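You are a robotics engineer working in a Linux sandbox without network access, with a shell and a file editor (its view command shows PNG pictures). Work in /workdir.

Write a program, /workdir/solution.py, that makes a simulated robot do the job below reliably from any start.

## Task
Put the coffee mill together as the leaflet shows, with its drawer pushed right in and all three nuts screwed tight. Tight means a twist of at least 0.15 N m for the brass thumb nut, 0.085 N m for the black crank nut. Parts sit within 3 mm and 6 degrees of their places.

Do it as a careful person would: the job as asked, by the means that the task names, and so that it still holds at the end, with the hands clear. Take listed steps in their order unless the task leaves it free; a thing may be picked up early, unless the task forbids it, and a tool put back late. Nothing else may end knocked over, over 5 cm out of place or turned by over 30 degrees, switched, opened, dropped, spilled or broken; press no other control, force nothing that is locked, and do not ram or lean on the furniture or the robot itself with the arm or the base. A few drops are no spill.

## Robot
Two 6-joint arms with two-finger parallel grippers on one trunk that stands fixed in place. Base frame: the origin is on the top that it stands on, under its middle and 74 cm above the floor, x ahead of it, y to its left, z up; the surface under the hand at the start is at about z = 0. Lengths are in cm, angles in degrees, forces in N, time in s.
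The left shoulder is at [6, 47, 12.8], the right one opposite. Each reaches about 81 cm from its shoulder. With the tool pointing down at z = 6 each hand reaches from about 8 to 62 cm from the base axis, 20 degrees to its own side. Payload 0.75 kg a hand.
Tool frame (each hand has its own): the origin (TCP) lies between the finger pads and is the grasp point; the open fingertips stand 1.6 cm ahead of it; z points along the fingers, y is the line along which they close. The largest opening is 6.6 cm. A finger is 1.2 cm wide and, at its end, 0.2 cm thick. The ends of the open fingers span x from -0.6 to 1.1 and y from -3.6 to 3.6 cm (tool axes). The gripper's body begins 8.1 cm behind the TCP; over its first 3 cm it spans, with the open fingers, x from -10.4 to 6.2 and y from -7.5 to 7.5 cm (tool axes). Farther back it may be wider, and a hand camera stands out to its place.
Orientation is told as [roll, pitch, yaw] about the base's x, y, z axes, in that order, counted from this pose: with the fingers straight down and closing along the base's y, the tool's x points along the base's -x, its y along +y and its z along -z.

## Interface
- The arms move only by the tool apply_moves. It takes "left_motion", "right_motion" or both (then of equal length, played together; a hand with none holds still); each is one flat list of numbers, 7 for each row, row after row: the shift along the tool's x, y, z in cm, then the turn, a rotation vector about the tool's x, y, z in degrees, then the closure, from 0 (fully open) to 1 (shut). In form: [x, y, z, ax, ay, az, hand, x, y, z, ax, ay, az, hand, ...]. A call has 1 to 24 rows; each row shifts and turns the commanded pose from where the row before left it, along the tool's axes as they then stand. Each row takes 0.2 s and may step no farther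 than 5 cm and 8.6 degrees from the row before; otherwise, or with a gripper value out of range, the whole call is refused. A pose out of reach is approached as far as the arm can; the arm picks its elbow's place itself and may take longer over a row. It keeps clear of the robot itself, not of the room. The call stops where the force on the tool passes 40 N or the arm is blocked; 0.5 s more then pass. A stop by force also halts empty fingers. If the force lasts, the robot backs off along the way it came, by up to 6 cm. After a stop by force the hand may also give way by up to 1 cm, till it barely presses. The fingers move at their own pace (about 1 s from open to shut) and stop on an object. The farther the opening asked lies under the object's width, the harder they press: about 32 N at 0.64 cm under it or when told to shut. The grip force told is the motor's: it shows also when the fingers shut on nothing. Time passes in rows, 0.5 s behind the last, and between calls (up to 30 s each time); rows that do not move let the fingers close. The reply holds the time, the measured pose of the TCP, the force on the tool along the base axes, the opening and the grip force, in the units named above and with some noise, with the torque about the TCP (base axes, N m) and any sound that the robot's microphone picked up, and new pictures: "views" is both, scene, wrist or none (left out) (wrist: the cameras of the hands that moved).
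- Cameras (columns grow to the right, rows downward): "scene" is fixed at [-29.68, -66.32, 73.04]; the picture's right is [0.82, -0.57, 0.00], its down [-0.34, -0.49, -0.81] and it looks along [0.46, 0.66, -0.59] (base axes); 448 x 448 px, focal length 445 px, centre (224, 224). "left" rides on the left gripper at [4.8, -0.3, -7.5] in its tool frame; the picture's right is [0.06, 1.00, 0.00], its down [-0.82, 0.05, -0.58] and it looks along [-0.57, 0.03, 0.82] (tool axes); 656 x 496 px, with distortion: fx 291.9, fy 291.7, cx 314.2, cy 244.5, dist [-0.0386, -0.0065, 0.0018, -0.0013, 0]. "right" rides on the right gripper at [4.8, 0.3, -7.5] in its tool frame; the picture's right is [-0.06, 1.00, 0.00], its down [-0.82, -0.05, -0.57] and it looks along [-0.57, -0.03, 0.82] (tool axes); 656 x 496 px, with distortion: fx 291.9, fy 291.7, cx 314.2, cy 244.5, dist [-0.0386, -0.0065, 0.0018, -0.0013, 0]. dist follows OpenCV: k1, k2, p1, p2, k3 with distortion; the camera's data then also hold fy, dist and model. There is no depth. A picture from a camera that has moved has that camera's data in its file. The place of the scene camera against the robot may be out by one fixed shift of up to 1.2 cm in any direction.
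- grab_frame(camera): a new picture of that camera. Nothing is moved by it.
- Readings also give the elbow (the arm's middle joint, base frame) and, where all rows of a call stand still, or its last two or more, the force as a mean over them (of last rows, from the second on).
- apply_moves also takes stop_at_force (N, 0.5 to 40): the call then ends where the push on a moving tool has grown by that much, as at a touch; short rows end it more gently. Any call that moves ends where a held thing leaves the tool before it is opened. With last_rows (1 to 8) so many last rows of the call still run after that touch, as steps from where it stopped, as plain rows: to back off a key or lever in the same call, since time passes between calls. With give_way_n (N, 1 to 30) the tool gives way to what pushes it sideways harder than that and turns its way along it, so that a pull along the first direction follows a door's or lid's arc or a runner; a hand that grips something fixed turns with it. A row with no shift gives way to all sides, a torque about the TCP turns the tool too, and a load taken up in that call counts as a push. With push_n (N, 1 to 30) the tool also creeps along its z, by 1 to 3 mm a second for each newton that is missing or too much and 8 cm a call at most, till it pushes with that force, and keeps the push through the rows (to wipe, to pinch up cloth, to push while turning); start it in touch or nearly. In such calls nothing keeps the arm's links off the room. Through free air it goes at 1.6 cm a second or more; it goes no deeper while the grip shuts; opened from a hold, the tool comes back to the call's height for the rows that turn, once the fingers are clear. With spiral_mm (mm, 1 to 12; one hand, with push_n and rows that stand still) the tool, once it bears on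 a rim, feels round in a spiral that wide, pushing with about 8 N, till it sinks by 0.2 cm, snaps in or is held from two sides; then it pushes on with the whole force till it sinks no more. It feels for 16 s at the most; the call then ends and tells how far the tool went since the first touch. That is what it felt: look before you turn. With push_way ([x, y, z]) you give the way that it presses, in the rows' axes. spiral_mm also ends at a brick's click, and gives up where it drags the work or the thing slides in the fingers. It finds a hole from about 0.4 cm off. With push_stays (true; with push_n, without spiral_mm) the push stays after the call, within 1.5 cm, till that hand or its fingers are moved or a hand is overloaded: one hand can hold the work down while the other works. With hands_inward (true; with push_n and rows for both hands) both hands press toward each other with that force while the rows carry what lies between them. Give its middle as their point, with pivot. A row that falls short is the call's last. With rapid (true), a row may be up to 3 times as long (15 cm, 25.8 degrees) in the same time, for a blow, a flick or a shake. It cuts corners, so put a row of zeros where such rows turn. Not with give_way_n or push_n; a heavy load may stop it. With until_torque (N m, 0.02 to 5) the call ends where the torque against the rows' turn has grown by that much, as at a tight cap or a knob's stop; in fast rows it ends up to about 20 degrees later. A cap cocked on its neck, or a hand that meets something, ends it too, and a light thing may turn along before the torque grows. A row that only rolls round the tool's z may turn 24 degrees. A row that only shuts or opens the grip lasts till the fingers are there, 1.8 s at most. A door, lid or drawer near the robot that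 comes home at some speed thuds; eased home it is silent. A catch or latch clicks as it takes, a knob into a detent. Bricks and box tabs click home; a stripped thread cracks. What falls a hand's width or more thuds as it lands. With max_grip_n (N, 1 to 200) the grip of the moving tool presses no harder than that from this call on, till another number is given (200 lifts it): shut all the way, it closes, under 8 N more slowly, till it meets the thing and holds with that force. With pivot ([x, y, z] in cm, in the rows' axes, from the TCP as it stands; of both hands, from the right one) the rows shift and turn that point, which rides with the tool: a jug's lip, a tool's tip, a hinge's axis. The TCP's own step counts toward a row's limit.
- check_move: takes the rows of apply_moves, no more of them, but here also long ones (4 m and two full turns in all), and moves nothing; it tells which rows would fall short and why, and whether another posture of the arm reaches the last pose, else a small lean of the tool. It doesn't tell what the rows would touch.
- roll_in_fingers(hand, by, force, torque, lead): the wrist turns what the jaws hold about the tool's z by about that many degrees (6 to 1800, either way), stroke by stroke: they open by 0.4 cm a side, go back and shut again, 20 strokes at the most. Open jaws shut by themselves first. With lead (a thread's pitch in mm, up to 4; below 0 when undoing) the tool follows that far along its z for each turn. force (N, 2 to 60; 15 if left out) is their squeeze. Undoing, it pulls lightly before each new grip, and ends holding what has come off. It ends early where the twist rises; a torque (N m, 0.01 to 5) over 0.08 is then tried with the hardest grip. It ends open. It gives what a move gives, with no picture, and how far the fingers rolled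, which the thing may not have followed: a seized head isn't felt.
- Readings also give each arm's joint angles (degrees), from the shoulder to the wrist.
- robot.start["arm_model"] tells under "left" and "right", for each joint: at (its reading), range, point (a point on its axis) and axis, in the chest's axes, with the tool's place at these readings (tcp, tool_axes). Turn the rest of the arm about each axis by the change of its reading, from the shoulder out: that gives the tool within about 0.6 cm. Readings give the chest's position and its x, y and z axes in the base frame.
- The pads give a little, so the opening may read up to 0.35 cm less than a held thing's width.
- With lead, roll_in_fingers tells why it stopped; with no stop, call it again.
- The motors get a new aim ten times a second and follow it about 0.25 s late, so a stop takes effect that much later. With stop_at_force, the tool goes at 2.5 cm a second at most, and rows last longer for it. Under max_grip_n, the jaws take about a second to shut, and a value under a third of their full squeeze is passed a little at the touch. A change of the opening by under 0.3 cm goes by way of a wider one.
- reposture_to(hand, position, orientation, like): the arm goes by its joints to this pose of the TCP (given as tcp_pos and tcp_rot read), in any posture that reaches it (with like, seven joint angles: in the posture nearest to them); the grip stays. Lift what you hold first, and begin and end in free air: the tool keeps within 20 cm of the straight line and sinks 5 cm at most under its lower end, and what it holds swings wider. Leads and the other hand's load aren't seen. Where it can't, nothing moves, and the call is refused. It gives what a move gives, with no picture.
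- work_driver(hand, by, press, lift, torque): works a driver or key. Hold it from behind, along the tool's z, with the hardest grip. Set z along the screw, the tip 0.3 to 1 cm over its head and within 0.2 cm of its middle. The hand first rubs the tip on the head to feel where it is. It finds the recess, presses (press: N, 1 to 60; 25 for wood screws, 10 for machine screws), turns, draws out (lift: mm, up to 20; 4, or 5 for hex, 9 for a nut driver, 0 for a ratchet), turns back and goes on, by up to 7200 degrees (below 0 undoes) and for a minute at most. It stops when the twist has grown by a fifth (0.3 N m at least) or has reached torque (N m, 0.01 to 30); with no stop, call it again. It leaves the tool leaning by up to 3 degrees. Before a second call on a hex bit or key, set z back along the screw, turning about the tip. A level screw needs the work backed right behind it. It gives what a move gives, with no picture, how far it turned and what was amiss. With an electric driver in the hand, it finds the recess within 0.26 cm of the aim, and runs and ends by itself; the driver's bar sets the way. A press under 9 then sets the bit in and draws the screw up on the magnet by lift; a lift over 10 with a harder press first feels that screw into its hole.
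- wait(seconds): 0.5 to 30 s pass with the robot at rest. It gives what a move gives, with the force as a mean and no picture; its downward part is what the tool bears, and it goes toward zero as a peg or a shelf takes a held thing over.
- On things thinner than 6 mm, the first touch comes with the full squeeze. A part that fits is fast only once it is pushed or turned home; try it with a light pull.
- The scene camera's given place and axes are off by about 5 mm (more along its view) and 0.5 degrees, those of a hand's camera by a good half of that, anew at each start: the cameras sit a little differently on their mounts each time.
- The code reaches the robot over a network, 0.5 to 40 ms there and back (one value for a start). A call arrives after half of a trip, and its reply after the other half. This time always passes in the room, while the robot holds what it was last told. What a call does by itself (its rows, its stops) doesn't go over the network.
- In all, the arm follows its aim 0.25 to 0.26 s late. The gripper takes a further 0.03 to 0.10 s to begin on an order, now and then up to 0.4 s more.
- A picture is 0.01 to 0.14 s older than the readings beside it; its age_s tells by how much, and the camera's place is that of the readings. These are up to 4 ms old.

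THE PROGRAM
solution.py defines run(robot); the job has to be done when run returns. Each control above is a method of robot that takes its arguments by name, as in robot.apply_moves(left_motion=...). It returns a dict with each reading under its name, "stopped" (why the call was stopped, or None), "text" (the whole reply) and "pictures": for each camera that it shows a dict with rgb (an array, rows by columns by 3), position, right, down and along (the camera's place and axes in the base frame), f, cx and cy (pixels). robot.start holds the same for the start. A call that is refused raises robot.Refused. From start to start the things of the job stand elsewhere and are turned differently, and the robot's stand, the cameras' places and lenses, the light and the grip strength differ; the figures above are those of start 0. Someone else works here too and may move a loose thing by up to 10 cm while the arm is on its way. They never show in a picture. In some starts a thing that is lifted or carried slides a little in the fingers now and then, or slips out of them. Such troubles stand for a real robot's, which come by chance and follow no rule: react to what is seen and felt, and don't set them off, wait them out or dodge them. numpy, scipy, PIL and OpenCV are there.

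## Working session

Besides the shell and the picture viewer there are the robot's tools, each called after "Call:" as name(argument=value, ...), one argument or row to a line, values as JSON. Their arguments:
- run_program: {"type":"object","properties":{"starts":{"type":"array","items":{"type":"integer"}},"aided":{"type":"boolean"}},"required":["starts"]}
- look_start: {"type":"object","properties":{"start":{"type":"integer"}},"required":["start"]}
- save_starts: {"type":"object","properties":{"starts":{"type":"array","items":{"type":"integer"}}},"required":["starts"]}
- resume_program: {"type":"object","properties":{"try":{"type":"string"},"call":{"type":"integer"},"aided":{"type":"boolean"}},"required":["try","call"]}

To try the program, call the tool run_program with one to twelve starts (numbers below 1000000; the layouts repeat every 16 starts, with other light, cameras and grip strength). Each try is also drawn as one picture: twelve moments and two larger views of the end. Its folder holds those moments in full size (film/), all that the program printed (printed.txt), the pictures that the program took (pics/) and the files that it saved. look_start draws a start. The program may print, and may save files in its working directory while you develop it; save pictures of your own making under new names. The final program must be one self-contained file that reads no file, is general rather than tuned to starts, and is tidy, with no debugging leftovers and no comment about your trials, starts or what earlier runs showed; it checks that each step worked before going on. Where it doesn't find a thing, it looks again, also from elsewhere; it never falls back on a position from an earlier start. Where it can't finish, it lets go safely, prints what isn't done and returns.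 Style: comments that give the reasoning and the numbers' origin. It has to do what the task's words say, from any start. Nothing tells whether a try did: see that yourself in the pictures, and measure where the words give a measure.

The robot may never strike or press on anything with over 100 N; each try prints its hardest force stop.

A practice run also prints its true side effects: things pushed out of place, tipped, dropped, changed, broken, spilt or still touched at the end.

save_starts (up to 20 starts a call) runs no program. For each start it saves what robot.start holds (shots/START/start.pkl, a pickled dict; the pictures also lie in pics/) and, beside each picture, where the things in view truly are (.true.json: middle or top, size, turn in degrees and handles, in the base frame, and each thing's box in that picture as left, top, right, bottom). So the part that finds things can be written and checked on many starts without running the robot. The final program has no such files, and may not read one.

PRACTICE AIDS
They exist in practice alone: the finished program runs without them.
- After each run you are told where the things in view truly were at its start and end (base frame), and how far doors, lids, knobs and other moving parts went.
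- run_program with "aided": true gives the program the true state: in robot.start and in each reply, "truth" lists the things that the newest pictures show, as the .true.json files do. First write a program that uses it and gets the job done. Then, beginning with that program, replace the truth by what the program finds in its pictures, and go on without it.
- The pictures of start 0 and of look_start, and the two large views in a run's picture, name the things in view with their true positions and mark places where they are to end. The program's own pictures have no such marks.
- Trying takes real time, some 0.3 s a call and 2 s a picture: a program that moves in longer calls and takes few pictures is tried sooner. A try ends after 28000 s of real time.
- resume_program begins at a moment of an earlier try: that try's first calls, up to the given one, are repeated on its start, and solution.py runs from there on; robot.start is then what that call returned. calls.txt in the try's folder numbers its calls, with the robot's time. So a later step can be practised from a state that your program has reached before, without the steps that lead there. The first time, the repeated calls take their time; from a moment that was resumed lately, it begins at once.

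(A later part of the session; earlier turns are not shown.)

```bash
cd /workdir; cat src/c_arm.py
```

```text
# ------------------------------------------------------------------------------------------ the arms

OPEN = 6.6  # the largest opening
FINGERTIP = 1.58  # ahead of the TCP


class FingerEdges:
    """The edges of the open fingers that the hand's own camera sees, as measured in its pictures."""

    def __init__(self, width):
        lines = np.array([[(0.8, 0, 1.576), (-0.02, 0, 1.576), (0, -1, 0)],  # from, to, outward
                          [(0.882, 0.21, 1.5), (1.767, 2.224, -3), (1, 0, 0)],
                          [(-0.196, 0.018, 1.394), (-2.341, 0.618, -4.5), (-1, -1, 0)],
                          [(0.93, 0.76, -4.31), (0.779, 0.637, -3.416), (-1, 0, 0)]])
        lines[:, :2, 1] += width / 2
        start, end, self.outward = np.repeat(np.concatenate([lines, lines * [1, -1, 1]]), 24, axis=0).swapaxes(0, 1)
        self.points = start + (end - start) * np.tile((np.arange(24) + 0.5) / 24, 8)[:, None]
        self.tangents = unit(end - start)

    def outline(self, pose, others=()):
        return np.arange(len(self.points)), np.ones(len(self.points), bool)


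def finger_solids(width):
    """Both fingers, slightly too thick, for what they hide from the camera."""
    blade = capped(rect(-3.16, 2.46, 0.74, 3.36, -6.5), rect(-0.19, 0.96, -0.06, 0.24, 1.64))
    bulge = np.array([(1.85, -3.7), (2.3, -4), (2.75, -4.6), (2.85, -5.3), (2.6, -6), (3.2, -7.2), (0, -7.2), (0, -3.7)])
    root = capped(*(np.insert(bulge, 1, y, axis=1) for y in (0.55, 2.6)))
    one = [loft + [0, width / 2, 0] for loft in (blade, root)]
    return Shape(*one, *((loft * [1, -1, 1])[:, ::-1] for loft in one), pitch=9)


def hand_boxes(width):
    """Boxes (low corner, high corner) round the hand in tool axes, measured in the other hand's pictures."""
    y = width / 2
    finger = np.array([[(-0.45, y, 0.8), (1.05, y + 0.55, 1.6)], [(-0.75, y, 0), (1.2, y + 0.9, 0.8)],
                       [(-1.6, y + 0.15, -2.3), (1.65, y + 1.8, 0)], [(-2.9, y + 0.4, -8.1), (2.9, y + 2.7, -2.3)]])
    body = np.array([[(-2.4, -7.5, -10.5), (2.4, 7.5, -8.1)],  # the rail
                     [(-3.5, -3, -11), (6.2, 3, -8.1)],  # the links that drive the fingers
                     [(-10.6, -2.4, -14.5), (-3, 2.4, -9.6)],  # the housing that stands out
                     [(-3.3, -3.3, -23.5), (3.3, 3.3, -10.5)]])  # the wrist
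    return np.concatenate([finger, np.sort(finger * [1, -1, 1], axis=1), body])


def box_distance(boxes, points):
    """The least distance from the boxes to the points; below 0 where a point is inside."""
    if not len(points):
        return 99.0
    beyond = np.abs(points[:, None] - boxes.mean(1)) - (boxes[:, 1] - boxes[:, 0]) / 2
    return float((norm(np.maximum(beyond, 0), axis=-1) + np.minimum(beyond.max(-1), 0)).min())


def lowest(boxes, pose):
    """The height of the boxes' lowest corner."""
    return (boxes * pose[2, :3]).min(1).sum(1).min() + pose[2, 3]


def distance_to(cloud, boxes, pose, enough):
    """The least distance from boxes to a cloud (a k-d tree), but no more than enough."""
    middles, radii = apply(pose, boxes.mean(1)), norm(boxes[:, 1] - boxes[:, 0], axis=1) / 2
    back = inv(pose)
    for k in np.flatnonzero(cloud.query(middles, distance_upper_bound=radii.max() + enough)[0] < radii + enough):
        near = cloud.data[cloud.query_ball_point(middles[k], radii[k] + max(enough, 0))]
        enough = min(enough, box_distance(boxes[k:k + 1], apply(back, near)))
    return enough


class Trouble(Exception):
    """A step did not work; it may be worth another try."""


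class Arm:
    """One arm.  Its methods take and give true poses: its readings, corrected by `errors`."""

    JOINTS = [0, 1, 3, 4, 5, 6]  # of the seven readings, the third is no joint

    def __init__(self, robot, name):
        self.robot, self.name, start = robot, name, robot.start
        model, chest = start["arm_model"][name], np.array(start["chest position"])
        self.zero, self.limits, self.hinges, axes = (np.array(model[key], float)[self.JOINTS]
                                                     for key in ("at", "range", "point", "axis"))
        self.hinges, self.axes = self.hinges + chest, unit(axes)
        self.spins = np.zeros((6, 4, 4))  # each joint's turn is the exponential of this matrix times its angle
        self.spins[:, :3, :3] = np.cross(np.eye(3), self.axes[:, None])
        self.spins[:, :3, 3] = np.cross(self.hinges, self.axes)
        left, _, right = np.linalg.svd(np.transpose(model["tool_axes"]))
        self.zero_tool = frame(model["tcp"] + chest, left @ right)
        self.side = np.sign(self.hinges[0, 1])
        self.errors = np.zeros(9)  # what to add to the six joint readings, and a shift of the whole arm
        self.lead = np.zeros(6)  # how far each joint's aim lies ahead of the joint
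        self.closure = 0.0
        self.held = self.grasp = None  # the part in the hand, and its pose in tool axes
        self.read(start)

        # The camera sits some millimetres off its told place.  The open fingers show by how much.
        view = View(start["pictures"][name])
        self.told_mount = inv(self.reading) @ view.told

        def mount(x):
            return frame(x[:3]) @ self.told_mount @ frame(turn=x[3:])

        edges = FingerEdges(self.width)
        fit = best_fit(lambda: [Outline(view, edges, lambda x: inv(mount(x)), step=dark_inside)],
                       0.4 * np.vstack([np.zeros(6), np.eye(6)[:2], -np.eye(6)[:2]]), [0.3] * 3 + [0.2] * 3,
                       (14, 8, 5, 3, 2, 1, 0.7), enough=0.85)
        self.mount, self.mount_score = mount(fit.x), fit.score

    # Kinematics

    def chain(self, joints):
        """The tool's pose as it would be read at these joint angles, its Jacobian, and the joints' places."""
        angles = np.radians(joints - self.zero)[:, None, None]
        turns = np.eye(4) + np.sin(angles) * self.spins + (1 - np.cos(angles)) * self.spins @ self.spins
        links = np.array(list(itertools.accumulate(turns, np.matmul)))
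        places = (links[:, :3, :3] @ self.hinges[..., None])[..., 0] + links[:, :3, 3]
        axes = (links[:, :3, :3] @ self.axes[..., None])[..., 0]
        pose = links[-1] @ self.zero_tool
        return pose, np.vstack([np.radians(np.cross(axes, pose[:3, 3] - places)).T, axes.T]), places

    def unchain(self, pose, joints):
        """Joint angles for a pose as it would be read, by Newton's method; None if it is out of reach."""
        joints = np.array(joints, float)
        for _ in range(14):
            here, slopes, _ = self.chain(joints)
            left = gap(pose, here)
            if np.abs(left).max() < 2e-3:
                return joints
            step = np.linalg.solve(slopes.T @ slopes + 1e-6 * np.eye(6), slopes.T @ left)
            joints += step * min(1, 45 / np.abs(step).max())
        return None

    def tool_at(self, joints, errors=None):
        errors = self.errors if errors is None else errors
        return frame(errors[6:]) @ self.chain(joints + errors[:6])[0]

    def joints_for(self, pose, near=None):
        """Joint readings for a true pose; None where the arm can't or shouldn't go.

        A new plan (near: None) leaves 3 degrees more to spare, for the corrections that will follow.
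        """
        spare = 3 if near is None else 0
        if near is None:  # elbow up, facing the pose, and rolled about right
            near = np.array([bearing(self.hinges[0], pose[:2, 3]) * self.axes[0, 2], 10, 80, 0, 90, 0])
            here, slopes, _ = self.chain(near)
            near[5] = np.clip(gap(pose, here)[3:] @ slopes[3:, 5], -145, 145)
        joints = self.unchain(frame(-self.errors[6:]) @ pose, near + self.errors[:6])
        if joints is None:
            return None
        joints -= self.errors[:6]
        joints[5] = near[5] + wrap(joints[5] - near[5]) if abs(near[5]) < 150 else wrap(joints[5])
        # Furniture stands close behind the shoulders: leaning back by over 32 degrees meets it.
        # An elbow or a wrist within 10 degrees of straight is near a singularity.
        low = np.maximum(self.limits[:, 0] + 2, [-180, -30, 10, -100, 10 if near[4] > 0 else -180, -180])
        high = np.minimum(self.limits[:, 1] - 2, [180, 180, 180, 100, 180 if near[4] > 0 else -10, 180])
        fits = (joints > np.minimum(low + spare, near - 0.3)) & (joints < np.maximum(high - spare, near + 0.3))
        return joints if fits.all() else None

    @property
    def tool(self):
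        return self.tool_at(self.joints)

    @property
    def wound(self):
        """The last joint's angle, counted about the tool's z: the way that tightens a nut."""
        return self.joints[5] * np.sign(self.axes[5] @ self.zero_tool[:3, 2])

    def read(self, reply):
        roll, pitch, yaw = map(rot, np.diag(reply[self.name + "_tcp_rot"]))
        self.reading = frame(reply[self.name + "_tcp_pos"], yaw @ pitch @ roll @ FINGERS_DOWN)
        # The tool's pose is read more finely than the joints are.
        self.joints = self.unchain(self.reading, np.array(reply[self.name + "_joint angles"])[self.JOINTS])
        self.width, self.squeeze = reply[self.name + "_width"], reply[self.name + "_finger_force"]
        self.force = np.array(reply[self.name + "_wrist_force"])
        self.torque = np.array(reply[self.name + "_ft_torque"])

    def look(self):
        view = View(self.robot.grab_frame(camera=self.name)["pictures"][self.name])
        view.arm, view.joints = self, self.unchain(view.told @ inv(self.told_mount), self.joints)
        view.pose = self.tool_at(view.joints) @ self.mount
        view.fingers = [(finger_solids(self.width), inv(self.mount))]
        return view

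    # Motion

    def slack(self):
        """How far a joint's aim must lead before friction lets it move; the shoulder's grows with reach."""
        reach = norm(self.reading[:2, 3] - self.hinges[0, :2])
        return np.array([0.12, 0.2 + 0.012 * reach, 0.45, 0.12, 0.27, 0.13])

    def rows(self, path):
        """The steps (shift and turn) from each of a list of joint angles to the next."""
        poses = [self.chain(joints)[0] for joints in path]
        return [gap(inv(a) @ b, np.eye(4)) for a, b in zip(poses, poses[1:])]

    def motion(self, rows):
        return {self.name + "_motion": [float(value) for row in rows for value in (*row, self.closure)]}

    def allows(self, path):
        """Asks the robot whether it would follow a path; near its own body it would swerve."""
        path = np.array([self.joints, *path])
        along = np.r_[0, np.cumsum(np.abs(np.diff(path, axis=0)).max(1) + 1e-6)]
        even = np.column_stack([np.interp(np.linspace(0, along[-1], 25), along, joint) for joint in path.T])
        return "short" not in self.robot.check_move(**self.motion(self.rows(even)))["text"]

    def play(self, rows, **options):
        """Plays rows with the present closure.  Returns why they stopped, or None."""
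        for first in range(0, len(rows), 24):
            self.reply = self.robot.apply_moves(**self.motion(rows[first:first + 24]), **options)
            self.read(self.reply)
            if self.reply["stopped"]:
                self.lead = np.zeros(6)  # a stop sets the aim to where the arm is
                return self.reply["stopped"]
        return None

    def follow(self, path, pace=1.0, touching=False, **options):
        """Goes through a list of joint angles, with each joint's aim leading by what friction takes."""
        before, slack = self.joints, self.slack()
        aims, last = [before + self.lead], before
        for joints in path:
            # Rows of 3 cm and 7 degrees at a pace of 1.  Joints that are there already get no lead.
            sizes = np.abs(self.rows(np.linspace(last, joints, 5))).reshape(4, 2, 3)
            count = int(np.ceil(4 * (norm(sizes, axis=2) / [3, 7]).max() / pace))
            way = np.clip((joints - last) / 0.06, -1, 1)
            aims += list(np.linspace(last, joints, max(count, 1) + 1)[1:] + slack * way)
            last = joints
        stopped = self.play(self.rows(aims + aims[-1:]), **options)  # the last row lets the arm come to rest
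        if not stopped:
            self.lead, moved = aims[-1] - self.joints, self.joints - before
            if not touching:
                # A joint that has moved trails by just the slack, one that hasn't by no more than that.
                # Each call's aim scatters by some 0.1 degrees, so a short move is not believed in full.
                slack, sure = self.slack(), np.clip(np.abs(moved) / 0.1 - 0.5, 0, 1)
                trail = sure * slack * np.where(way == 0, np.sign(moved), np.sign(way))
                trail += (1 - sure) * np.clip(self.lead, -slack, slack)
                self.lead += (trail - self.lead) * min(1, 0.6 + np.abs(moved).max() / 10)
        return stopped

    def line(self, start, end, joints):
        """Joint angles along a straight line, from joints (at start) on; None if it leaves the reach."""
        size, path = gap(end, start), [joints]
        for share in np.linspace(0, 1, 2 + int(max(norm(size[:3]) / 2.9, norm(size[3:]) / 6.9)))[1:]:
            path.append(self.joints_for(between(start, end, share), path[-1]))
            if path[-1] is None:
                return None
        return path[1:]

    def slide(self, goal, **options):
        """Goes straight to a pose.  Returns why it stopped, or None."""
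        path = self.line(self.tool, goal, self.joints)
        if path is None:
            raise Trouble(f"the {self.name} arm can't go straight to {goal[:3, 3].round(1)}")
        return self.follow(path, **options)

    def glide(self, goal, until, step=0.3, back=UP):
        """Nears goal along a line, till a distance is left, in steps that each correct the last.

        Joints that keep moving one way trail steadily, so this ends within about 0.5 mm of the line;
        correcting on the spot makes them reverse, and is out by up to 3 mm.  False if it is held up.
        """
        stalls, left = 0, (self.tool - goal)[:3, 3] @ back
        while left > until + 0.1 and stalls < 2:
            before, stride = left, (left - until) / np.ceil((left - until) / step)
            if self.slide(frame(back * (left - stride)) @ goal, pace=0.5):
                return False
            left = (self.tool - goal)[:3, 3] @ back
            stalls = stalls + 1 if before - left < 0.4 * stride else 0
        return stalls < 2

    def press(self, force, distance=0.0, turn=0.0, **options):
        """Creeps down, for about a distance at most, till it pushes with a force; it may turn its load meanwhile."""
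        tool, joints = self.tool, self.joints
        down = inv(self.reading)[:3, :3] @ -UP
        rows = [np.zeros(6)] * int(np.clip(4 + distance / 0.2, 4, 24))  # it creeps about 0.2 cm in a row
        if turn:
            axis, path = frame((tool @ self.grasp)[:3, 3]), [joints]
            for angle in np.linspace(0, turn, 23)[1:]:
                step = self.joints_for(axis @ flat(0, 0, angle) @ inv(axis) @ tool, path[-1])
                path.append(path[-1] if step is None else step)
            rows = self.rows(path) + rows[:2]
        self.play(rows, push_n=force, push_way=down.tolist(), **options)
        self.lead = np.zeros(6) if self.reply["stopped"] else self.slack() * np.clip((self.joints - joints) / 0.3, -1, 1)

    def roll(self, angle, advance=0.0, **options):
        """Turns the last joint alone, after a small advance along the fingers.  Returns why it stopped, or None."""
        count = max(1, int(np.ceil(abs(angle) / 22)))
        rows = [np.array([0, 0, advance, 0, 0, 0])] * bool(advance) + [np.array([0, 0, 0, 0, 0, angle / count])] * count
        return self.play(rows + [np.zeros(6)], **options)

    def grip(self, width, force=200):
        """Opens or shuts the fingers toward a width.  A force of 200 sets no limit."""
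        self.closure = float(np.clip(1 - width / OPEN, 0, 1))
        return self.play([np.zeros(6)], max_grip_n=force)

    # Keeping clear

    def clearance(self, pose, cloud, width=None, enough=3.0):
        """The hand's least distance to a cloud and, but for the fingertips, to the table."""
        boxes = hand_boxes(self.width if width is None else width)
        return distance_to(cloud, boxes, pose, min(enough, lowest(boxes[[2, 3, 6, 7, 8, 9, 10, 11]], pose)))

    def room(self, path, cloud):
        """The least distance that hand, load and forearm keep along a path, up to 2 cm."""
        least = 2.0
        for start, end in zip(path, path[1:]):
            for joints in np.linspace(start, end, 1 + int(np.ceil(np.abs(end - start).max() / 3))):
                pose, _, places = self.chain(joints + self.errors[:6])
                pose = frame(self.errors[6:]) @ pose
                forearm = cloud.query(np.linspace(places[2], places[4], 6), distance_upper_bound=6)[0].min()
                least = self.clearance(pose, cloud, enough=min(least, pose[2, 3] - 1.6, forearm - 4))  # 8 cm wide
                if self.held:
                    load, where = self.held.shape.bounds[None], pose @ self.grasp
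                    least = distance_to(cloud, load, where, min(least, lowest(load, where)))
                if least < 0.4:
                    return least
        return least

    def rest_pose(self):
        """Well to the arm's own side, clear of the other arm's work."""
        return hand_pose((30, 41 * self.side, 21), -14 * self.side)

    def rise(self, pose, joints):
        """Joint angles straight above a pose, every 3 cm, as far as the arm reaches."""
        steps = [joints]
        while len(steps) < 8 and steps[-1] is not None:
            steps.append(self.joints_for(raised(pose, 3 * len(steps)), steps[-1]))
        return [step for step in steps if step is not None]

    def route(self, goal, cloud, near=None):
        """A clear path to goal: straight up, across in the joints' own arcs, straight down; or None."""
        joints = self.joints_for(goal, near)
        if joints is None:
            return None
        ups, downs = self.rise(self.tool, self.joints), self.rise(goal, joints)
        rooms = [[self.room([step, step], cloud) for step in steps] for steps in (ups, downs)]
        vias = [[]] + [[self.joints_for(hand_pose((23, 27 * self.side, z), -50 * self.side))] for z in (18, 27)]
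        best, most = None, 0.4
        for up, down, via in sorted(itertools.product(range(len(ups)), range(len(downs)), range(3)),
                                    key=lambda choice: max(choice[:2]) + sum(choice[:2]) / 2 + 7 * choice[2]):
            if min(rooms[0][up], rooms[1][down]) > most:
                room = self.room([ups[up], *vias[via], downs[down]], cloud)
                path = ups[1:up + 1] + vias[via] + downs[down::-1]
                if room > most and self.allows(path):
                    best, most = path, room + 0.3
        return best

    def travel(self, goal, cloud, path=None, near=None):
        path = path or self.route(goal, cloud, near)
        if path is None:
            raise Trouble(f"the {self.name} arm has no clear way to {goal[:3, 3].round(1)}")
        stopped = self.follow(path)
        if stopped:
            raise Trouble(stopped)

    def viewpoint(self, target, distance, yaw, lean=0.0, above=22):
        """The tool pose that shows a target at a distance, so many degrees above the picture's middle."""
        pose = hand_pose((0, 0, 0), yaw, lean)
        spot = distance * np.array([0, -np.sin(np.radians(above)), np.cos(np.radians(above))])
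        return frame(np.asarray(target) - apply(pose @ self.mount, spot)) @ pose
```

```bash
cd /workdir; cat src/d_parts.py src/e_find.py src/f_cell.py
```

```text
# ----------------------------------------------------------------------------------------- the parts
# Sizes were measured in close pictures.  Each part's origin is the middle of its underside.

TOP = 10.0  # the case's top face; its front faces its own -x
STUDS = ((-5.6, 5.6), (5.6, -5.6))
FRONT, FLOOR = -6.42, 1.0  # the case's front face and the floor of the drawer's opening

CASE = Shape(
    capped(square(7.5, 0.4, 0), square(7.5, 0.4, 0.93), square(-FRONT, 0, FLOOR),
           square(-FRONT, 0, 8.7), square(7.1, 0.4, 8.7), square(7.1, 0.4, TOP),
           *turned([(2.5, TOP), (2.5, 8.6), (1.7, 8.6), (1.7, 7.4), (0.45, 7.4), (0.45, 6.4)])),
    box(FRONT - 0.002, -6, -2.9, 2.9, FLOOR, 5.5),  # only the rim of the opening
    box(FRONT - 0.03, -6, -3.12, 3.12, 6.65, 8),  # the name plate
    *(capped(*turned([(0.24, TOP), (0.24, 11.7)], stud, 12)) for stud in STUDS), pitch=0.2)

DRAWER = Shape(  # origin: behind the front plate
    capped(rect(0, 10.5, -2.8, 2.8, 0), rect(0, 10.5, -2.8, 2.8, 4.25),
           rect(0.4, 10.1, -2.4, 2.4, 4.25), rect(0.4, 10.1, -2.4, 2.4, 0.4)),
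    box(-0.5, 0, -3.3, 3.3, 0, 4.7),
    along_x(capped(*turned([(0.45, 0.5), (0.45, 1.3), (0.9, 1.55), (0.9, 2.35), (0.75, 2.5)], (2.35, 0), 24))), pitch=0.15)

SPINDLE = Shape(
    capped(*turned([(0.4, 0), (0.4, 1.1), (1.54, 1.1), (1.33, 2.3), (0.83, 3.7), (0.52, 3.7), (0.52, 8.9)]),
           hexagon(0.91, 8.9), hexagon(0.91, 10.7), *turned([(0.3, 10.9), (0.3, 11.75), (0.2, 11.85)])))
BLOCK = Shape(capped(square(3.2, 0.5, 0), square(3.2, 0.5, 1.8)), pitch=0.15)

BURR = Shape(ring(*turned([(1.88, 0), (2.27, 0), (2.4, 0.13), (2.4, 2.05), (2.25, 2.2), (1.88, 2.2)])))

EAR_RIM = np.where((loop(1, 0, n=24)[:, :1] < -0.01) & [True, False, False], 3, loop(1.09, 0, (7.92, 0), 24))
EAR = [ring(loop(0.38, 0, (7.92, 0), 24), EAR_RIM, EAR_RIM + [0, 0, 0.42], loop(0.38, 0.42, (7.92, 0), 24)),
       box(-0.58, 0.58, 1.05, 3.9, 3.5, 3.998)]
HOPPER = Shape(  # the ears lie along x, the bridge along y
    ring(*turned([(2.48, 0), (3.35, 0), (3.35, 0.48), (2.88, 0.48), (3.2, 1.3), (3.7, 2.2), (4.02, 3.1), (4.2, 4),
                  (3.89, 4), (3.4, 2.2), (2.48, 0.4)])),
    ring(*turned([(0.86, 2.8), (1.3, 2.8), (1.3, 4), (0.86, 4)])),
    *EAR, *(loft * [-1, -1, 1] for loft in EAR), pitch=0.12)

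THUMB_NUT = Shape(capped(*turned([(0.8, 0), (0.8, 1.3), (1.03, 1.5), (1.03, 2.4), (0.89, 2.65)])))
BUSH = Shape(ring(*turned([(0.56, 0), (0.75, 0), (0.75, 0.8), (1.1, 0.8), (1.1, 1.89), (0.99, 2), (0.56, 2)])))
COVER = Shape(ring(*turned([(1.14, 0), (4.3, 0), (4.3, 0.23), (1.7, 0.32), (1.7, 1.11), (1.61, 1.2), (1.14, 1.2)], n=48)))
COLLAR = Shape(ring(hexagon(0.98, 0), notched(1.94, 0.24, 0), notched(1.94, 0.24, 0.9), hexagon(0.98, 0.9)))
CRANK = Shape(  # the knob lies toward +x
    ring(hexagon(0.98, 0), loop(1.1, 0), loop(1.1, 0.93), hexagon(0.98, 0.93)),
    box(0.9, 6.8, -0.43, 0.43, 0, 0.45), box(-3.7, -0.9, -0.43, 0.43, 0, 0.45),
    capped(*turned([(1.27, 0), (1.27, 1.1), (1.05, 1.3)], (-3.8, 0))),
    capped(*turned([(0.52, 0.45), (0.6, 1), (0.94, 1.9), (0.96, 2.4), (0.65, 3.08)], (6.24, 0), 24)))
CRANK_NUT = Shape(capped(*turned([(1.12, 0), (1.12, 1), (0.99, 1.4), (0.75, 1.7), (0.42, 1.91), (0.1, 2)])))

# The leaflet stands on an easel, facing its own -x; the robot's mast stands at the base's origin.
LEAFLET = Shape(capped(rect(0, 19.3, -21, 21, 0), rect(13, 14, -21, 21, 26.5)), pitch=0.5)
MAST = Shape(capped(*turned([(4.4, 0), (4.4, 4.2), (3.5, 4.2), (3.3, 10)]), loop(1.7, 10, (-0.5, 0)),
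                    loop(1.7, 50, (-20.5, 0))), pitch=9)
ARM_FOOT = Shape(capped(*turned([(10.6, 0), (10.6, 1.2), (6, 1.2), (6, 8), (5, 8), (5, 16)], n=18)), pitch=9)
KEEP_OUT = Shape(capped(*turned([(9.6, 0), (9.6, 15)])), pitch=9)  # what the robot keeps clear round each foot
WALL = Shape(box(51.5, 51.6, -25, 55, 0, 45), pitch=9)  # the table, 60 cm deep, stands against it


# How a part is held: its width there, the place of the fingertips in the part's axes, the hand's yaws
# against it, and how far toward the camera the part lies on the pads (0.35: their middle; 0: the roll axis).
Grip = namedtuple("Grip", "width point yaws ahead", defaults=(range(-180, 180, 15), 0.35))


class Thing:
    """Something on the table.  It is sought by its colour, in a map of the table at the height `level`.

    period is the least turn after which it looks the same; 0 for round things.
    """

    def __init__(self, name, shape, colour=None, level=0.0, period=0, grip=None):
        self.name, self.shape, self.colour, self.level, self.period = name, shape, colour, level, period
        self.grip = grip
        self.pose = None  # on the table; None while unknown, held or mounted
        self.last_seen = np.array([15.0, 0.0])

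    def hold(self, yaw, lean=0):
        """The tool's pose in the part's axes."""
        return hand_pose(self.grip.point, yaw, lean) @ frame((-self.grip.ahead, 0, -FINGERTIP))

    def alike(self, pose):
        """The poses in which it looks the same as in this one."""
        return [pose @ flat(0, 0, yaw) for yaw in range(0, 360, self.period or 15)]


# ------------------------------------------------------------------------------------ finding things

CELL = 0.25  # the maps of the table have this grid
MAP_X, MAP_Y = np.float32(np.meshgrid(np.arange(-12, 52, CELL), np.arange(-58, 48, CELL)))


def seen_on_map(view, images, level, hidden):
    """A picture's layers, laid on the map at a height; NaN where it does not show the place."""
    back = inv(view.pose).astype(np.float32)
    x, y, z = (MAP_X * row[0] + MAP_Y * row[1] + (level * row[2] + row[3]) for row in back[:3])
    ahead = x * x + y * y < 1.8 * z * np.abs(z)
    maps = np.full((len(images), *MAP_X.shape), np.nan, np.float32)
    if ahead.any():
        pixels = view.pixels(np.stack([x, y, z], -1))
        shown = ahead & view.within(pixels) & (view.sample(pixels, hidden.astype(np.float32)) < 0.01)
        maps[:, shown] = [view.sample(pixels, image.astype(np.float32))[shown] for image in images]
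    return maps


def footprint(shape, yaw):
    """The shape from above as a filter for maps: it weighs its own area against a rim of 0.75 cm."""
    corners = apply(flat(0, 0, yaw), shape.corners)[:, :2] / CELL
    half = int(np.abs(corners).max()) + 5
    area = np.zeros((2 * half + 1,) * 2, np.uint8)
    for triangle in np.round((corners + half)[shape.triangles] * 8).astype(np.int32):
        cv2.fillConvexPoly(area, triangle, 1, shift=3)
    rim = cv2.dilate(area, cv2.getStructuringElement(cv2.MORPH_ELLIPSE, (7, 7))) - area
    return (area / area.sum() - rim / rim.sum()).astype(np.float32)


def likely_places(evidence, shape, yaws, count):
    """The best (score, pose) matches of a shape's footprint with a map of values from 0 to 1."""
    evidence = np.nan_to_num(evidence, nan=0.35).astype(np.float32)
    scores = np.array([cv2.filter2D(evidence, -1, footprint(shape, yaw)) for yaw in yaws])
    best, places = scores.max(0), []
    for _ in range(count):
        at = np.unravel_index(best.argmax(), best.shape)
        places.append((best[at], flat(MAP_X[at], MAP_Y[at], yaws[scores[:, at[0], at[1]].argmax()])))
        best[np.hypot(MAP_X - MAP_X[at], MAP_Y - MAP_Y[at]) < 1.8] = -1
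    return places


def ramp(value, low, high):
    return np.clip((value - low) / (high - low), 0, 1)


def finger_mask(view):
    return cv2.dilate(view.cover(*view.fingers[0]), np.ones((5, 5), np.uint8))


def about_top(x):
    """A small move of the case, about the middle of its top."""
    return frame((0, 0, TOP)) @ twist(x) @ frame((0, 0, -TOP))


def sight_case(view, guess, sigma, blurs, others=(), starts=(np.zeros(6),)):
    """Fits the case in all six freedoms.  The fit's pose is where this picture's camera has it."""
    base = inv(view.pose) @ guess
    fit = best_fit(lambda: [Outline(view, CASE, lambda x: base @ about_top(x), others, wood_inside)],
                   starts, sigma, blurs, enough=0.85)
    fit.view, fit.seen, fit.pose = view, base @ about_top(fit.x), guess @ about_top(fit.x)
    return fit


def discover_case(view):
    """Finds the case, but for quarter turns, in a picture from above, by its red wood; None if it isn't there."""
    redness = ramp(np.log((view.smooth[..., 0] + 8) / (view.smooth[..., 1] + 8)), 0.1, 0.3)
    top = Shape(box(-7.1, 7.1, -7.1, 7.1, 0, 1), pitch=9)
    places = likely_places(seen_on_map(view, [redness], TOP, finger_mask(view))[0], top, range(-45, 45, 5), 2)
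    fit = max((sight_case(view, place, [1, 1, 1, 4, 4, 4], (10, 6, 4, 2, 1, 0.8)) for _, place in places),
              key=lambda fit: fit.score)
    return fit if fit.score > 0.6 and fit.count > 120 else None


def face_case(sightings):
    """Turns the sightings so that the studs stand where they show, with the front toward the robot."""
    def quarters(fit):
        first = 90 * np.round((yaw_of(sightings[0].pose) - yaw_of(fit.pose)) / 90)
        return [flat(0, 0, first + extra) for extra in (0, -90 * np.sign(yaw_of(sightings[0].pose)))]

    def stud_hits(fit, quarter):
        studs = Outline(fit.view, CASE, lambda x: fit.seen @ quarter, keep=lambda points: points[:, 2] > TOP + 0.1)
        studs.search(None, 3)
        return (studs.strengths * (np.abs(studs.offsets) < 1.2)).max(1).sum()

    choice = np.argmax(np.sum([[stud_hits(fit, quarter) for quarter in quarters(fit)] for fit in sightings], axis=0))
    return [sight_case(fit.view, fit.pose @ quarters(fit)[choice], [1, 1, 1, 4, 4, 4], (2, 1, 0.8)) for fit in sightings]


def calibrate(sightings):
    """Sets the arms' errors so that all sightings agree on one case standing on the table; returns that.

    The wrist's readings are up to several degrees off, those of the big joints under one.
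    """
    arms = list(dict.fromkeys(fit.view.arm for fit in sightings))
    sigma = np.r_[np.tile([1, 0.7, 0.7, 3, 3, 3, 0.1, 0.1, 0.15], len(arms)), 99, 99, 999]
    floor = np.diag(np.square([0.06, 0.06, 0.04, 0.15, 0.15, 0.15]))  # what joint offsets can't explain
    whiten = [np.linalg.cholesky(inv(fit.cov + floor)).T for fit in sightings]
    top = frame((0, 0, TOP))

    def misfit(x):
        rows = []
        for fit, weights in zip(sightings, whiten):
            arm = fit.view.arm
            seen = arm.tool_at(fit.view.joints, x[9 * arms.index(arm):][:9]) @ arm.mount @ fit.seen
            rows.append(weights @ gap(inv(flat(*x[-3:]) @ top) @ seen @ top, np.eye(4)))
        return np.r_[np.ravel(rows), x / sigma]

    first = sightings[0].pose
    x = np.r_[np.zeros(9 * len(arms)), first[:2, 3], yaw_of(first)]
    for _ in range(4):
        now = misfit(x)
        slopes = np.column_stack([(misfit(x + nudge) - now) / 1e-3 for nudge in 1e-3 * np.eye(len(x))])
        x -= np.linalg.lstsq(slopes, now, rcond=None)[0]
    for k, arm in enumerate(arms):
        arm.errors = x[9 * k:9 * k + 9]
    return flat(*x[-3:]), np.sqrt(np.square(misfit(x)[:6 * len(sightings)]).reshape(-1, 6).mean(1))


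def colour_maps(view, hidden):
    """How well each pixel suits each kind of thing, from 0 to 1, judged against the table's colour.

    The limits lie between what the table (shadows included) and the parts show in many lights.
    """
    logs = np.log(view.smooth + 8)
    layers = logs[..., 0] - logs[..., 1], logs[..., 2] - logs[..., 1], logs[..., 1]
    work = (MAP_X > -3) & (MAP_X < 30) & (np.abs(MAP_Y) < 36)
    on_table = seen_on_map(view, layers, 0, hidden)[:, work]
    on_table = on_table[:, ~np.isnan(on_table[0])]
    table = np.median(on_table, axis=1) if on_table.size else np.median(layers, axis=(1, 2))
    red, blue, light = (layer - usual for layer, usual in zip(layers, table))
    maps = {"any": np.maximum(ramp(np.hypot(red, blue), 0.06, 0.16), ramp(-light, 0.8, 1.2)),
            "green": ramp(-red, 0.08, 0.2),
            "brass": ramp(-blue, 0.15, 0.4),
            "beech": ramp(red, 0.08, 0.18) * ramp(-blue, -0.12, -0.02) * ramp(blue, -0.55, -0.4),
            "black": ramp(-light, 0.25, 0.7) * ramp(blue, -0.08, 0.02) * ramp(red, -0.14, -0.06),
            "steel": ramp(blue, 0.04, 0.14),
            "white": ramp(blue, 0.04, 0.14) * ramp(light, -0.8, -0.3)}
    return {kind: image.astype(np.float16) for kind, image in maps.items()}


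def in_camera(view, known):
    """(shape, pose) pairs in a camera's axes, less those that can't be in its picture."""
    placed = [(shape, inv(view.pose) @ pose) for shape, pose in known]
    return [(shape, pose) for shape, pose in placed if view.within(view.pixels(apply(pose, shape.cloud[::7]))).any()]


def locate(shape, guess, views, known, blurs=(8, 5, 3, 2, 1, 0.8), shake=0.15):
    """Fits a shape that rests on the table.  Each camera may be turned a little (shake, degrees)."""
    def placed(x):
        return frame(x[:3]) @ guess @ flat(0, 0, x[3])

    def outline(k, view):
        return Outline(view, shape, lambda x: frame(turn=(*x[4 + 2 * k:6 + 2 * k], 0)) @ inv(view.pose) @ placed(x),
                       in_camera(view, known))

    fit = Fit([outline(k, view) for k, view in enumerate(views)], np.zeros(4 + 2 * len(views)),
              [1, 1, 0.1, 10] + [shake] * 2 * len(views), blurs)
    fit.pose = placed(fit.x)
    return fit


class Search:
    """Seeks things on the table in a set of pictures.  known: (shape, pose) of what is accounted for."""

    def __init__(self, views, known):
        self.views, self.known = views, []
        self.hidden = [finger_mask(view) for view in views]
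        for shape, pose in known:
            self.account_for(shape, pose)
        self.colours = [colour_maps(view, hidden) for view, hidden in zip(views, self.hidden)]

    def account_for(self, shape, pose):
        self.known.append((shape, pose))
        for view, hidden in zip(self.views, self.hidden):
            hidden |= cv2.dilate(view.cover(shape, inv(view.pose) @ pose), np.ones((3, 3), np.uint8))

    def evidence(self, thing):
        """A place counts if no picture shows bare table there, and if it shows the right colour."""
        maps = np.ma.masked_invalid([seen_on_map(view, (colours["any"], colours[thing.colour]), thing.level, hidden)
                                     for view, colours, hidden in zip(self.views, self.colours, self.hidden)])
        return ((maps[:, 0].min(0) + maps[:, 1].mean(0)) / 2).filled(np.nan)

    def shown(self, shape, pose):
        """(view, share of the shape in sight, its colours) for the three pictures that show it best."""
        found = []
        for view, colours, hidden in zip(self.views, self.colours, self.hidden):
            points = apply(inv(view.pose) @ pose, shape.cloud)
            pixels = view.pixels(points)
            column, row = np.round(pixels[view.within(pixels) & (points[:, 2] > 1)]).astype(int).T
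            free = hidden[row, column] == 0
            share = free.sum() / len(points)
            if share > 0.4:
                found.append((share ** 2 / norm(points.mean(0)), view,
                              {kind: image[row[free], column[free]].mean(dtype=float) for kind, image in colours.items()}))
        return [entry[1:] for entry in sorted(found, key=lambda entry: -entry[0])[:3]]

    def judge(self, thing, guess):
        """Fits the thing near a guess.  The fit's worth, 0 to 1, joins its edges and its colour."""
        shown = self.shown(thing.shape, guess)
        if not shown:
            return None
        near = [(shape, pose) for shape, pose in self.known if norm((pose - guess)[:3, 3]) < 25]
        fit = locate(thing.shape, guess, [view for view, _ in shown], near, shake=0.3)
        colour = np.mean([colours[thing.colour] for _, colours in self.shown(thing.shape, fit.pose) or shown])
        fit.worth = fit.score * np.sqrt(colour)
        return fit

    def find(self, thing):
        """The best fit at the likeliest places, or None."""
        yaws = np.arange(0, thing.period, 7.5) if thing.period else [0]
        ways = [np.eye(4)]
        if thing.period == 360:  # a footprint hardly tells one end from the other
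            ways.append(flat(*thing.shape.bounds.sum(0)[:2], 180))
        best = None
        for match, place in likely_places(self.evidence(thing), thing.shape, yaws, 5):
            if match < 0.12 or (best and best.worth > 0.6):
                break
            fits = filter(None, [best] + [self.judge(thing, place @ way) for way in ways])
            best = max(fits, key=lambda fit: fit.worth, default=None)
        return best if best and best.worth > 0.4 and best.count > 40 else None


# ------------------------------------------------------------------------------- what stands where

class Cell:
    """The two arms and all that is known about the table."""

    def __init__(self, robot):
        self.robot = robot
        self.arms = self.left, self.right = Arm(robot, "left"), Arm(robot, "right")
        # The case is too wide for the hand, which pinches the wood between its bore and an edge of its top.
        self.case = Thing("case", CASE, period=90, grip=Grip(4.65, (0, 4.8, TOP - 1), (0, 180)))
        self.leaflet = Thing("leaflet", LEAFLET, "any", 0.3)
        self.hopper = Thing("hopper", HOPPER, "green", 0.4, 180, Grip(2.6, (0, 0, 3), (90, -90, 75, 105, -75, -105)))
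        self.drawer = Thing("drawer", DRAWER, "beech", 2, 360, Grip(5.6, (2, 0, 2.3), (0,)))
        self.block = Thing("spindle block", BLOCK, "beech", 1.5, 90)
        self.spindle = Thing("spindle", SPINDLE, "steel", 1, 60, Grip(1.04, (0, 0, 5.9)))
        self.cover = Thing("cover", COVER, "brass", 0.2, 0, Grip(3.4, (0, 0, 0.5)))
        self.crank = Thing("crank", CRANK, "steel", 0.4, 360, Grip(2.2, (0, 0, 0.25), (0, 180, 15, -15, 165, -165), 0.15))
        self.burr = Thing("ring burr", BURR, "black", 2.1, 0, Grip(4.8, (0, 0, 1.1)))
        self.collar = Thing("collar", COLLAR, "black", 0.6, 60, Grip(3.7, (0, 0, 0.2), range(-165, 180, 30), 0.15))
        self.crank_nut = Thing("crank nut", CRANK_NUT, "black", 1, 0, Grip(2.24, (0, 0, 0.25), ahead=0.1))
        self.bush = Thing("bush", BUSH, "white", 1.7, 0, Grip(2.2, (0, 0, 1.05)))
        self.thumb_nuts = [Thing("thumb nut", THUMB_NUT, "brass", 2, 0, Grip(2.06, (0, 0, 1.1), ahead=0)) for _ in STUDS]
        # Large things are sought first: their knobs and bosses could pass for the small ones.
        self.loose = [self.hopper, self.drawer, self.block, self.spindle, self.cover, self.crank, self.burr,
                      self.collar, self.crank_nut, self.bush, *self.thumb_nuts]
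        self.mounted = {}  # part: its pose in the case's axes
        self.surveyed = False

    def on_case(self, case=None, but=()):
        case = self.case.pose if case is None else case
        return [(part.shape, case @ pose) for part, pose in self.mounted.items() if part not in but]

    def known(self, but=()):
        """(shape, pose) of everything whose place is known."""
        things = [thing for thing in (self.case, self.leaflet, *self.loose) if thing.pose is not None and thing not in but]
        return [(MAST, frame()), *((ARM_FOOT, flat(*arm.hinges[0, :2])) for arm in self.arms),
                *((thing.shape, thing.pose) for thing in things), *self.on_case(but=but)]

    def cloud(self, but=()):
        """Points on everything that a hand must keep clear of."""
        points = [apply(pose, shape.cloud) for shape, pose in self.known(but)] + [WALL.cloud]
        points += [apply(flat(*arm.hinges[0, :2]), KEEP_OUT.cloud) for arm in self.arms]
        if not self.surveyed:  # parts are under 13 cm high, and the leaflet stands at the far side
            points += [Shape(box(-6, 45, -40, 40, 12, 13), box(38, 55, -55, 8, 0, 27), pitch=9).cloud]
        return cKDTree(np.concatenate(points), leafsize=32, balanced_tree=False)

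    def rest(self, arm):
        if norm((arm.tool - arm.rest_pose())[:3, 3]) > 2:
            arm.travel(arm.rest_pose(), self.cloud())

    def other(self, arm):
        return self.right if arm is self.left else self.left

    def nearest_arm(self, pose):
        return min(self.arms, key=lambda arm: norm(arm.hinges[0] - pose[:3, 3]))

    def view_from(self, arm, target, distance, yaw, lean=0, above=22):
        """A picture of a target, from as near the wanted side as the arm can get; None if it can't."""
        cloud = self.cloud()
        for turn, more in itertools.product((0, 20, -20, 45, -45), (0, 7, -7, 15, -15)):
            pose = arm.viewpoint(target, distance, yaw + turn, lean + more, above)
            path = arm.clearance(pose, cloud) > 1.5 and arm.route(pose, cloud)
            if path:
                arm.travel(pose, cloud, path)
                return arm.look()
        return None

    def tour(self, arm, stops, turn=0):
        """Pictures from a list of stops given for the left arm; the right arm's are their mirror image."""
        self.rest(self.other(arm))
        views = [self.view_from(arm, (x, y * arm.side, z), distance, (yaw + turn) * arm.side, lean, above)
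                 for (x, y, z), distance, yaw, lean, above in stops]
        return [view for view in views if view]

    def survey(self):
        """Finds the case, learns the arms' errors from it, and finds the parts."""
        # target, distance, yaw, lean, degrees above the picture's middle
        middle = [((19, 0, TOP), 23, -70, 0, 12), ((19, 0, TOP), 20, -10, 0, 10), ((19, 0, TOP), 20, -135, 0, 8)]
        views, sightings = [], []
        for arm in self.arms:
            for turn in (0, 25, -25):
                new = self.tour(arm, middle, turn)
                views += new
                sightings += filter(None, map(discover_case, new))
                if sum(fit.view.arm is arm for fit in sightings) >= 3:
                    break
            else:
                raise Trouble(f"the {arm.name} hand's camera does not find the case")
            views += self.tour(arm, self.SIDE_STOPS)
        sightings = face_case(sightings)
        self.case.pose, misfits = calibrate(sightings)
        while misfits.max() > 4 and len(sightings) > 4:  # one that disagrees is a wrong fit
            del sightings[misfits.argmax()]
            self.case.pose, misfits = calibrate(sightings)
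        for view in views:
            view.pose = view.arm.tool_at(view.joints) @ view.arm.mount
        search = Search(views, self.known())
        self.leaflet.pose = likely_places(search.evidence(self.leaflet), LEAFLET, range(-20, 21, 4), 1)[0][1]
        search.account_for(LEAFLET, self.leaflet.pose)
        self.surveyed = True
        self.identify(search, [thing for thing in self.loose if thing is not self.spindle])

    SIDE_STOPS = [((6, 12, 0), 30, -100, 0, 22), ((7, 22, 0), 28, -170, 0, 22), ((20, 20, 0), 30, -170, 0, 24),
                  ((5, 30, 0), 28, -100, 14, 24), ((20, 30, 0), 29, -60, 10, 24), ((32, 16, 0), 31, -20, 0, 24)]

    def identify(self, search, things):
        for thing in things:
            fit = search.find(thing)
            thing.pose = fit.pose if fit else None
            if fit:
                search.account_for(thing.shape, thing.pose)
            if fit and thing is self.block:
                self.spindle.pose = raised(thing.pose, 0.7)
                search.account_for(SPINDLE, self.spindle.pose)
```

```bash
cd /workdir; cat src/g_hand.py
```

```text
# ---------------------------------------------------------------------------------- taking and placing

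LEANS = (0, -12, 12, -24, 24, -35, 35)  # of the hand, in the order in which they are tried


class Handling(Cell):
    """Picks parts off the table and brings them somewhere."""

    def ease(self, arm, pose, width, cloud):
        """How well a pose suits an arm: its room, less a little for a wound-up wrist.  None if it won't do."""
        joints = arm.joints_for(pose)
        if joints is None or arm.joints_for(raised(pose, 3.5)) is None:
            return None
        room = arm.clearance(pose, cloud, min(width, OPEN), enough=1.5)
        return room - abs(joints[5]) / 150 if room > 0.25 else None

    def best_goal(self, arm, thing, hold, goals, cloud):
        """(ease, goal) for the goal that is easiest to reach with the thing held so; None if none will do."""
        eases = [(self.ease(arm, raised(goal @ hold, 1.5), thing.grip.width + 1, cloud), goal) for goal in goals]
        return max((entry for entry in eases if entry[0] is not None), key=lambda entry: entry[0], default=None)

    def grasps(self, thing, goals, leans):
        """Yields (arm, hold) that suit both the thing's place and a goal: upright first, the nearer arm first."""
        cloud = self.cloud(but=[thing])
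        for arm in sorted(self.arms, key=lambda arm: norm(arm.hinges[0] - thing.pose[:3, 3])):
            for lean in leans:
                holds = [thing.hold(yaw, lean) for yaw in thing.grip.yaws]
                eases = [self.ease(arm, thing.pose @ hold, thing.grip.width + 1.6, cloud) for hold in holds]
                ranked = []
                for ease, k in sorted(((ease, k) for k, ease in enumerate(eases) if ease is not None), reverse=True)[:5]:
                    there = self.best_goal(arm, thing, holds[k], goals, cloud) if goals else (0,)
                    if there:
                        ranked.append((ease + there[0], k))
                yield from ((arm, holds[k]) for _, k in sorted(ranked, reverse=True))

    def spot(self, arm, thing):
        """Looks at a thing from where the hand is.  Returns how far it is from where it was thought to be."""
        view, before = arm.look(), thing.pose
        sought = self.block if thing is self.spindle else thing  # polished steel shows less well than its block
        search = Search([view], self.known(but=[thing, sought]))
        fit = search.judge(sought, sought.pose)
        if not fit or fit.worth < 0.5:
            fit = max(filter(None, (fit, search.find(sought))), key=lambda fit: fit.worth, default=None)
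        if not fit or fit.worth < 0.4:
            thing.pose = sought.pose = None
            thing.last_seen = before[:2, 3]
            return np.inf
        sought.pose = fit.pose
        if thing is self.spindle:
            thing.pose = locate(SPINDLE, raised(fit.pose, 0.7), [view], [(BLOCK, fit.pose)], (5, 3, 2, 1, 0.8)).pose
        if thing is self.collar:  # its notches repeat every 30 degrees, the hole in it every 60
            thing.pose = max((locate(COLLAR, fit.pose @ flat(0, 0, yaw), [view], [], (3, 2, 1, 0.8)) for yaw in (-10, 0, 10)),
                             key=lambda fit: fit.score).pose
        return norm((thing.pose - before)[:2, 3])

    def seek(self, thing):
        """Looks for a thing that is not where it was: round that place first, then all over the table."""
        sought = self.block if thing is self.spindle else thing
        near = sorted(self.arms, key=lambda arm: norm(arm.hinges[0, :2] - thing.last_seen))
        target = (*thing.last_seen, 0)
        heading = bearing(near[0].hinges[0], thing.last_seen)
        self.rest(near[1])
        views = []
        for look in (lambda: [self.view_from(near[0], target, 29, heading + turn, above=16) for turn in (-45, 45)],
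                     lambda: self.tour(near[0], self.SIDE_STOPS), lambda: self.tour(near[1], self.SIDE_STOPS),
                     lambda: self.tour(near[0], self.SIDE_STOPS, 40), lambda: self.tour(near[1], self.SIDE_STOPS, 40)):
            views = views[-8:] + [view for view in look() if view]
            if views:
                self.identify(Search(views, self.known(but=[thing, sought])), [sought])
            if thing.pose is not None:
                return
        raise Trouble(f"the {thing.name} is nowhere to be seen")

    def reach_for(self, thing, goals, leans):
        """Brings an open hand over the thing.  Returns (arm, hold), or None if no grasp suits."""
        cloud = self.cloud()
        for arm, hold in self.grasps(thing, goals, leans):
            self.rest(self.other(arm))
            hover = raised(thing.pose @ hold, thing.shape.bounds[1, 2] - thing.grip.point[2] + 2)
            if thing is self.spindle:  # open fingers pass down along its shaft
                hover = raised(thing.pose @ hold, 3.5)
            arm.closure = 0.0
            path = arm.route(hover, cloud)
            if path:
                arm.travel(hover, cloud, path)
                return arm, hold
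        return None

    def take(self, thing, goals, leans=LEANS):
        """Picks a thing up so that it can be brought to one of the goals.  Returns the arm that holds it."""
        for _ in range(6):
            if thing.pose is None:
                self.seek(thing)
            reached = self.reach_for(thing, goals, leans)
            if not reached and goals:  # it lies awkwardly: take it anyhow and stand it somewhere handier
                self.put_down(self.take(thing, []))
                reached = self.reach_for(thing, goals, leans)
            if not reached:
                break
            arm, hold = reached
            height, before = (arm.tool - thing.pose @ hold)[2, 3], thing.pose
            if self.spot(arm, thing) > 1:
                continue
            if thing.period in (30, 60):  # keep the hand's heading, to within the part's own pattern
                hold = flat(0, 0, 30 * np.round(yaw_of(inv(thing.pose) @ before) / 30)) @ hold
            arm.slide(raised(thing.pose @ hold, height))
            arm.closure = max(0.0, 1 - (thing.grip.width + 1.8) / OPEN)
            if not arm.glide(thing.pose @ hold, 1.1, 1.5) or self.spot(arm, thing) > 0.6 or not arm.glide(thing.pose @ hold, 0):
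                arm.slide(raised(arm.tool, height))
                continue
            arm.grip(0)
            arm.held, arm.grasp = thing, inv(arm.tool) @ thing.pose
            arm.grasp[1, 3] -= apply(arm.grasp, thing.grip.point)[1]  # the jaws draw it to their middle
            if abs(arm.width - thing.grip.width) > 0.5:
                self.let_go(arm, height)
                continue
            thing.pose = None
            arm.slide(raised(arm.tool, 2.5), pace=0.3)
            self.check_load(arm, arm.look())
            return arm
        raise Trouble(f"the {thing.name} could not be picked up")

    def put_down(self, arm):
        """Stands the held part on a free spot in the middle of the arm's side of the table."""
        thing, cloud = arm.held, self.cloud()
        spots = np.array([(x, y * arm.side, 2) for x in range(8, 34, 2) for y in range(12, 38, 2)])
        merit = np.minimum(cloud.query(spots)[0], 8) - 0.1 * norm(spots - (19, 22 * arm.side, 2), axis=1)
        middle = flat(*-thing.shape.bounds.mean(0)[:2])
        places = [[flat(x, y, yaw) @ middle for yaw in range(0, 360, 30)] for x, y, _ in spots[np.argsort(-merit)[:12]]]
        places = [[goal for goal in goals if distance_to(cloud, thing.shape.bounds[None], goal, 2) > 1.5] for goals in places]
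        if thing is self.spindle:  # it only stands in its block
            places = [thing.alike(raised(self.block.pose, 0.7))]
        for goals in places:
            best = self.best_goal(arm, thing, inv(arm.grasp), goals, cloud)
            path = best and arm.route(raised(best[1] @ inv(arm.grasp), 3), cloud)
            if path:
                arm.travel(None, cloud, path)
                self.check_load(arm, arm.look())
                arm.glide(best[1] @ inv(arm.grasp), 0.3, 0.6)
                arm.press(2, 0.3)
                thing.pose = best[1]
                self.let_go(arm, thing.shape.bounds[1, 2] - thing.grip.point[2] + 1.5)
                return
        raise Trouble(f"there is no room to put the {thing.name} down")

    def check_hold(self, arm):
        """Raises Trouble if the held part has slipped out: the fingers then shut farther than its width."""
        thing = arm.held
        if arm.width < thing.grip.width - 0.6:
            arm.held, thing.last_seen = None, arm.tool[:2, 3]
            raise Trouble(f"the {thing.name} has left the fingers")

    def check_load(self, arm, view):
        """Finds how the held part lies in the fingers now."""
        self.check_hold(arm)
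        thing = arm.held
        middle = frame((thing.grip.ahead, 0, FINGERTIP - 0.4))
        hiding = in_camera(view, [(CASE, self.case.pose)]) if thing is self.drawer else ()

        def grasp(x):
            return middle @ twist(x) @ inv(middle) @ arm.grasp

        def fitted(sigma, blurs, starts):
            return best_fit(lambda: [Outline(view, thing.shape, lambda x: inv(arm.mount) @ grasp(x), hiding)],
                            starts, sigma, blurs, 0.75)

        fit = fitted([0.1, 0.05, 0.05, 0.5, 1, 2], (3, 2, 1.5, 1, 0.8), [np.zeros(6)])
        if fit.score < 0.7:  # it can slide along the pads and turn about the line between them
            slips = [np.array([x, 0, z, 0, tip, 0]) for x, z, tip in
                     ((0, 0, 0), (0, 0.3, 0), (0.3, 0, 0), (-0.3, 0, 0), (0, 0, 10), (0, 0, -10))]
            wide = fitted([0.4, 0.05, 0.4, 1, 12, 6], (9, 6, 4, 2, 1, 0.8), slips)
            fit = wide if wide.score > fit.score + 0.08 else fit
        arm.grasp = grasp(fit.x)
        return fit

    def let_go(self, arm, rise, play=1.4):
        """Opens the fingers by some play and lifts them off the part."""
        arm.grip(arm.width + play)
        arm.held = None
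        arm.slide(raised(arm.tool, rise), pace=0.4)
```

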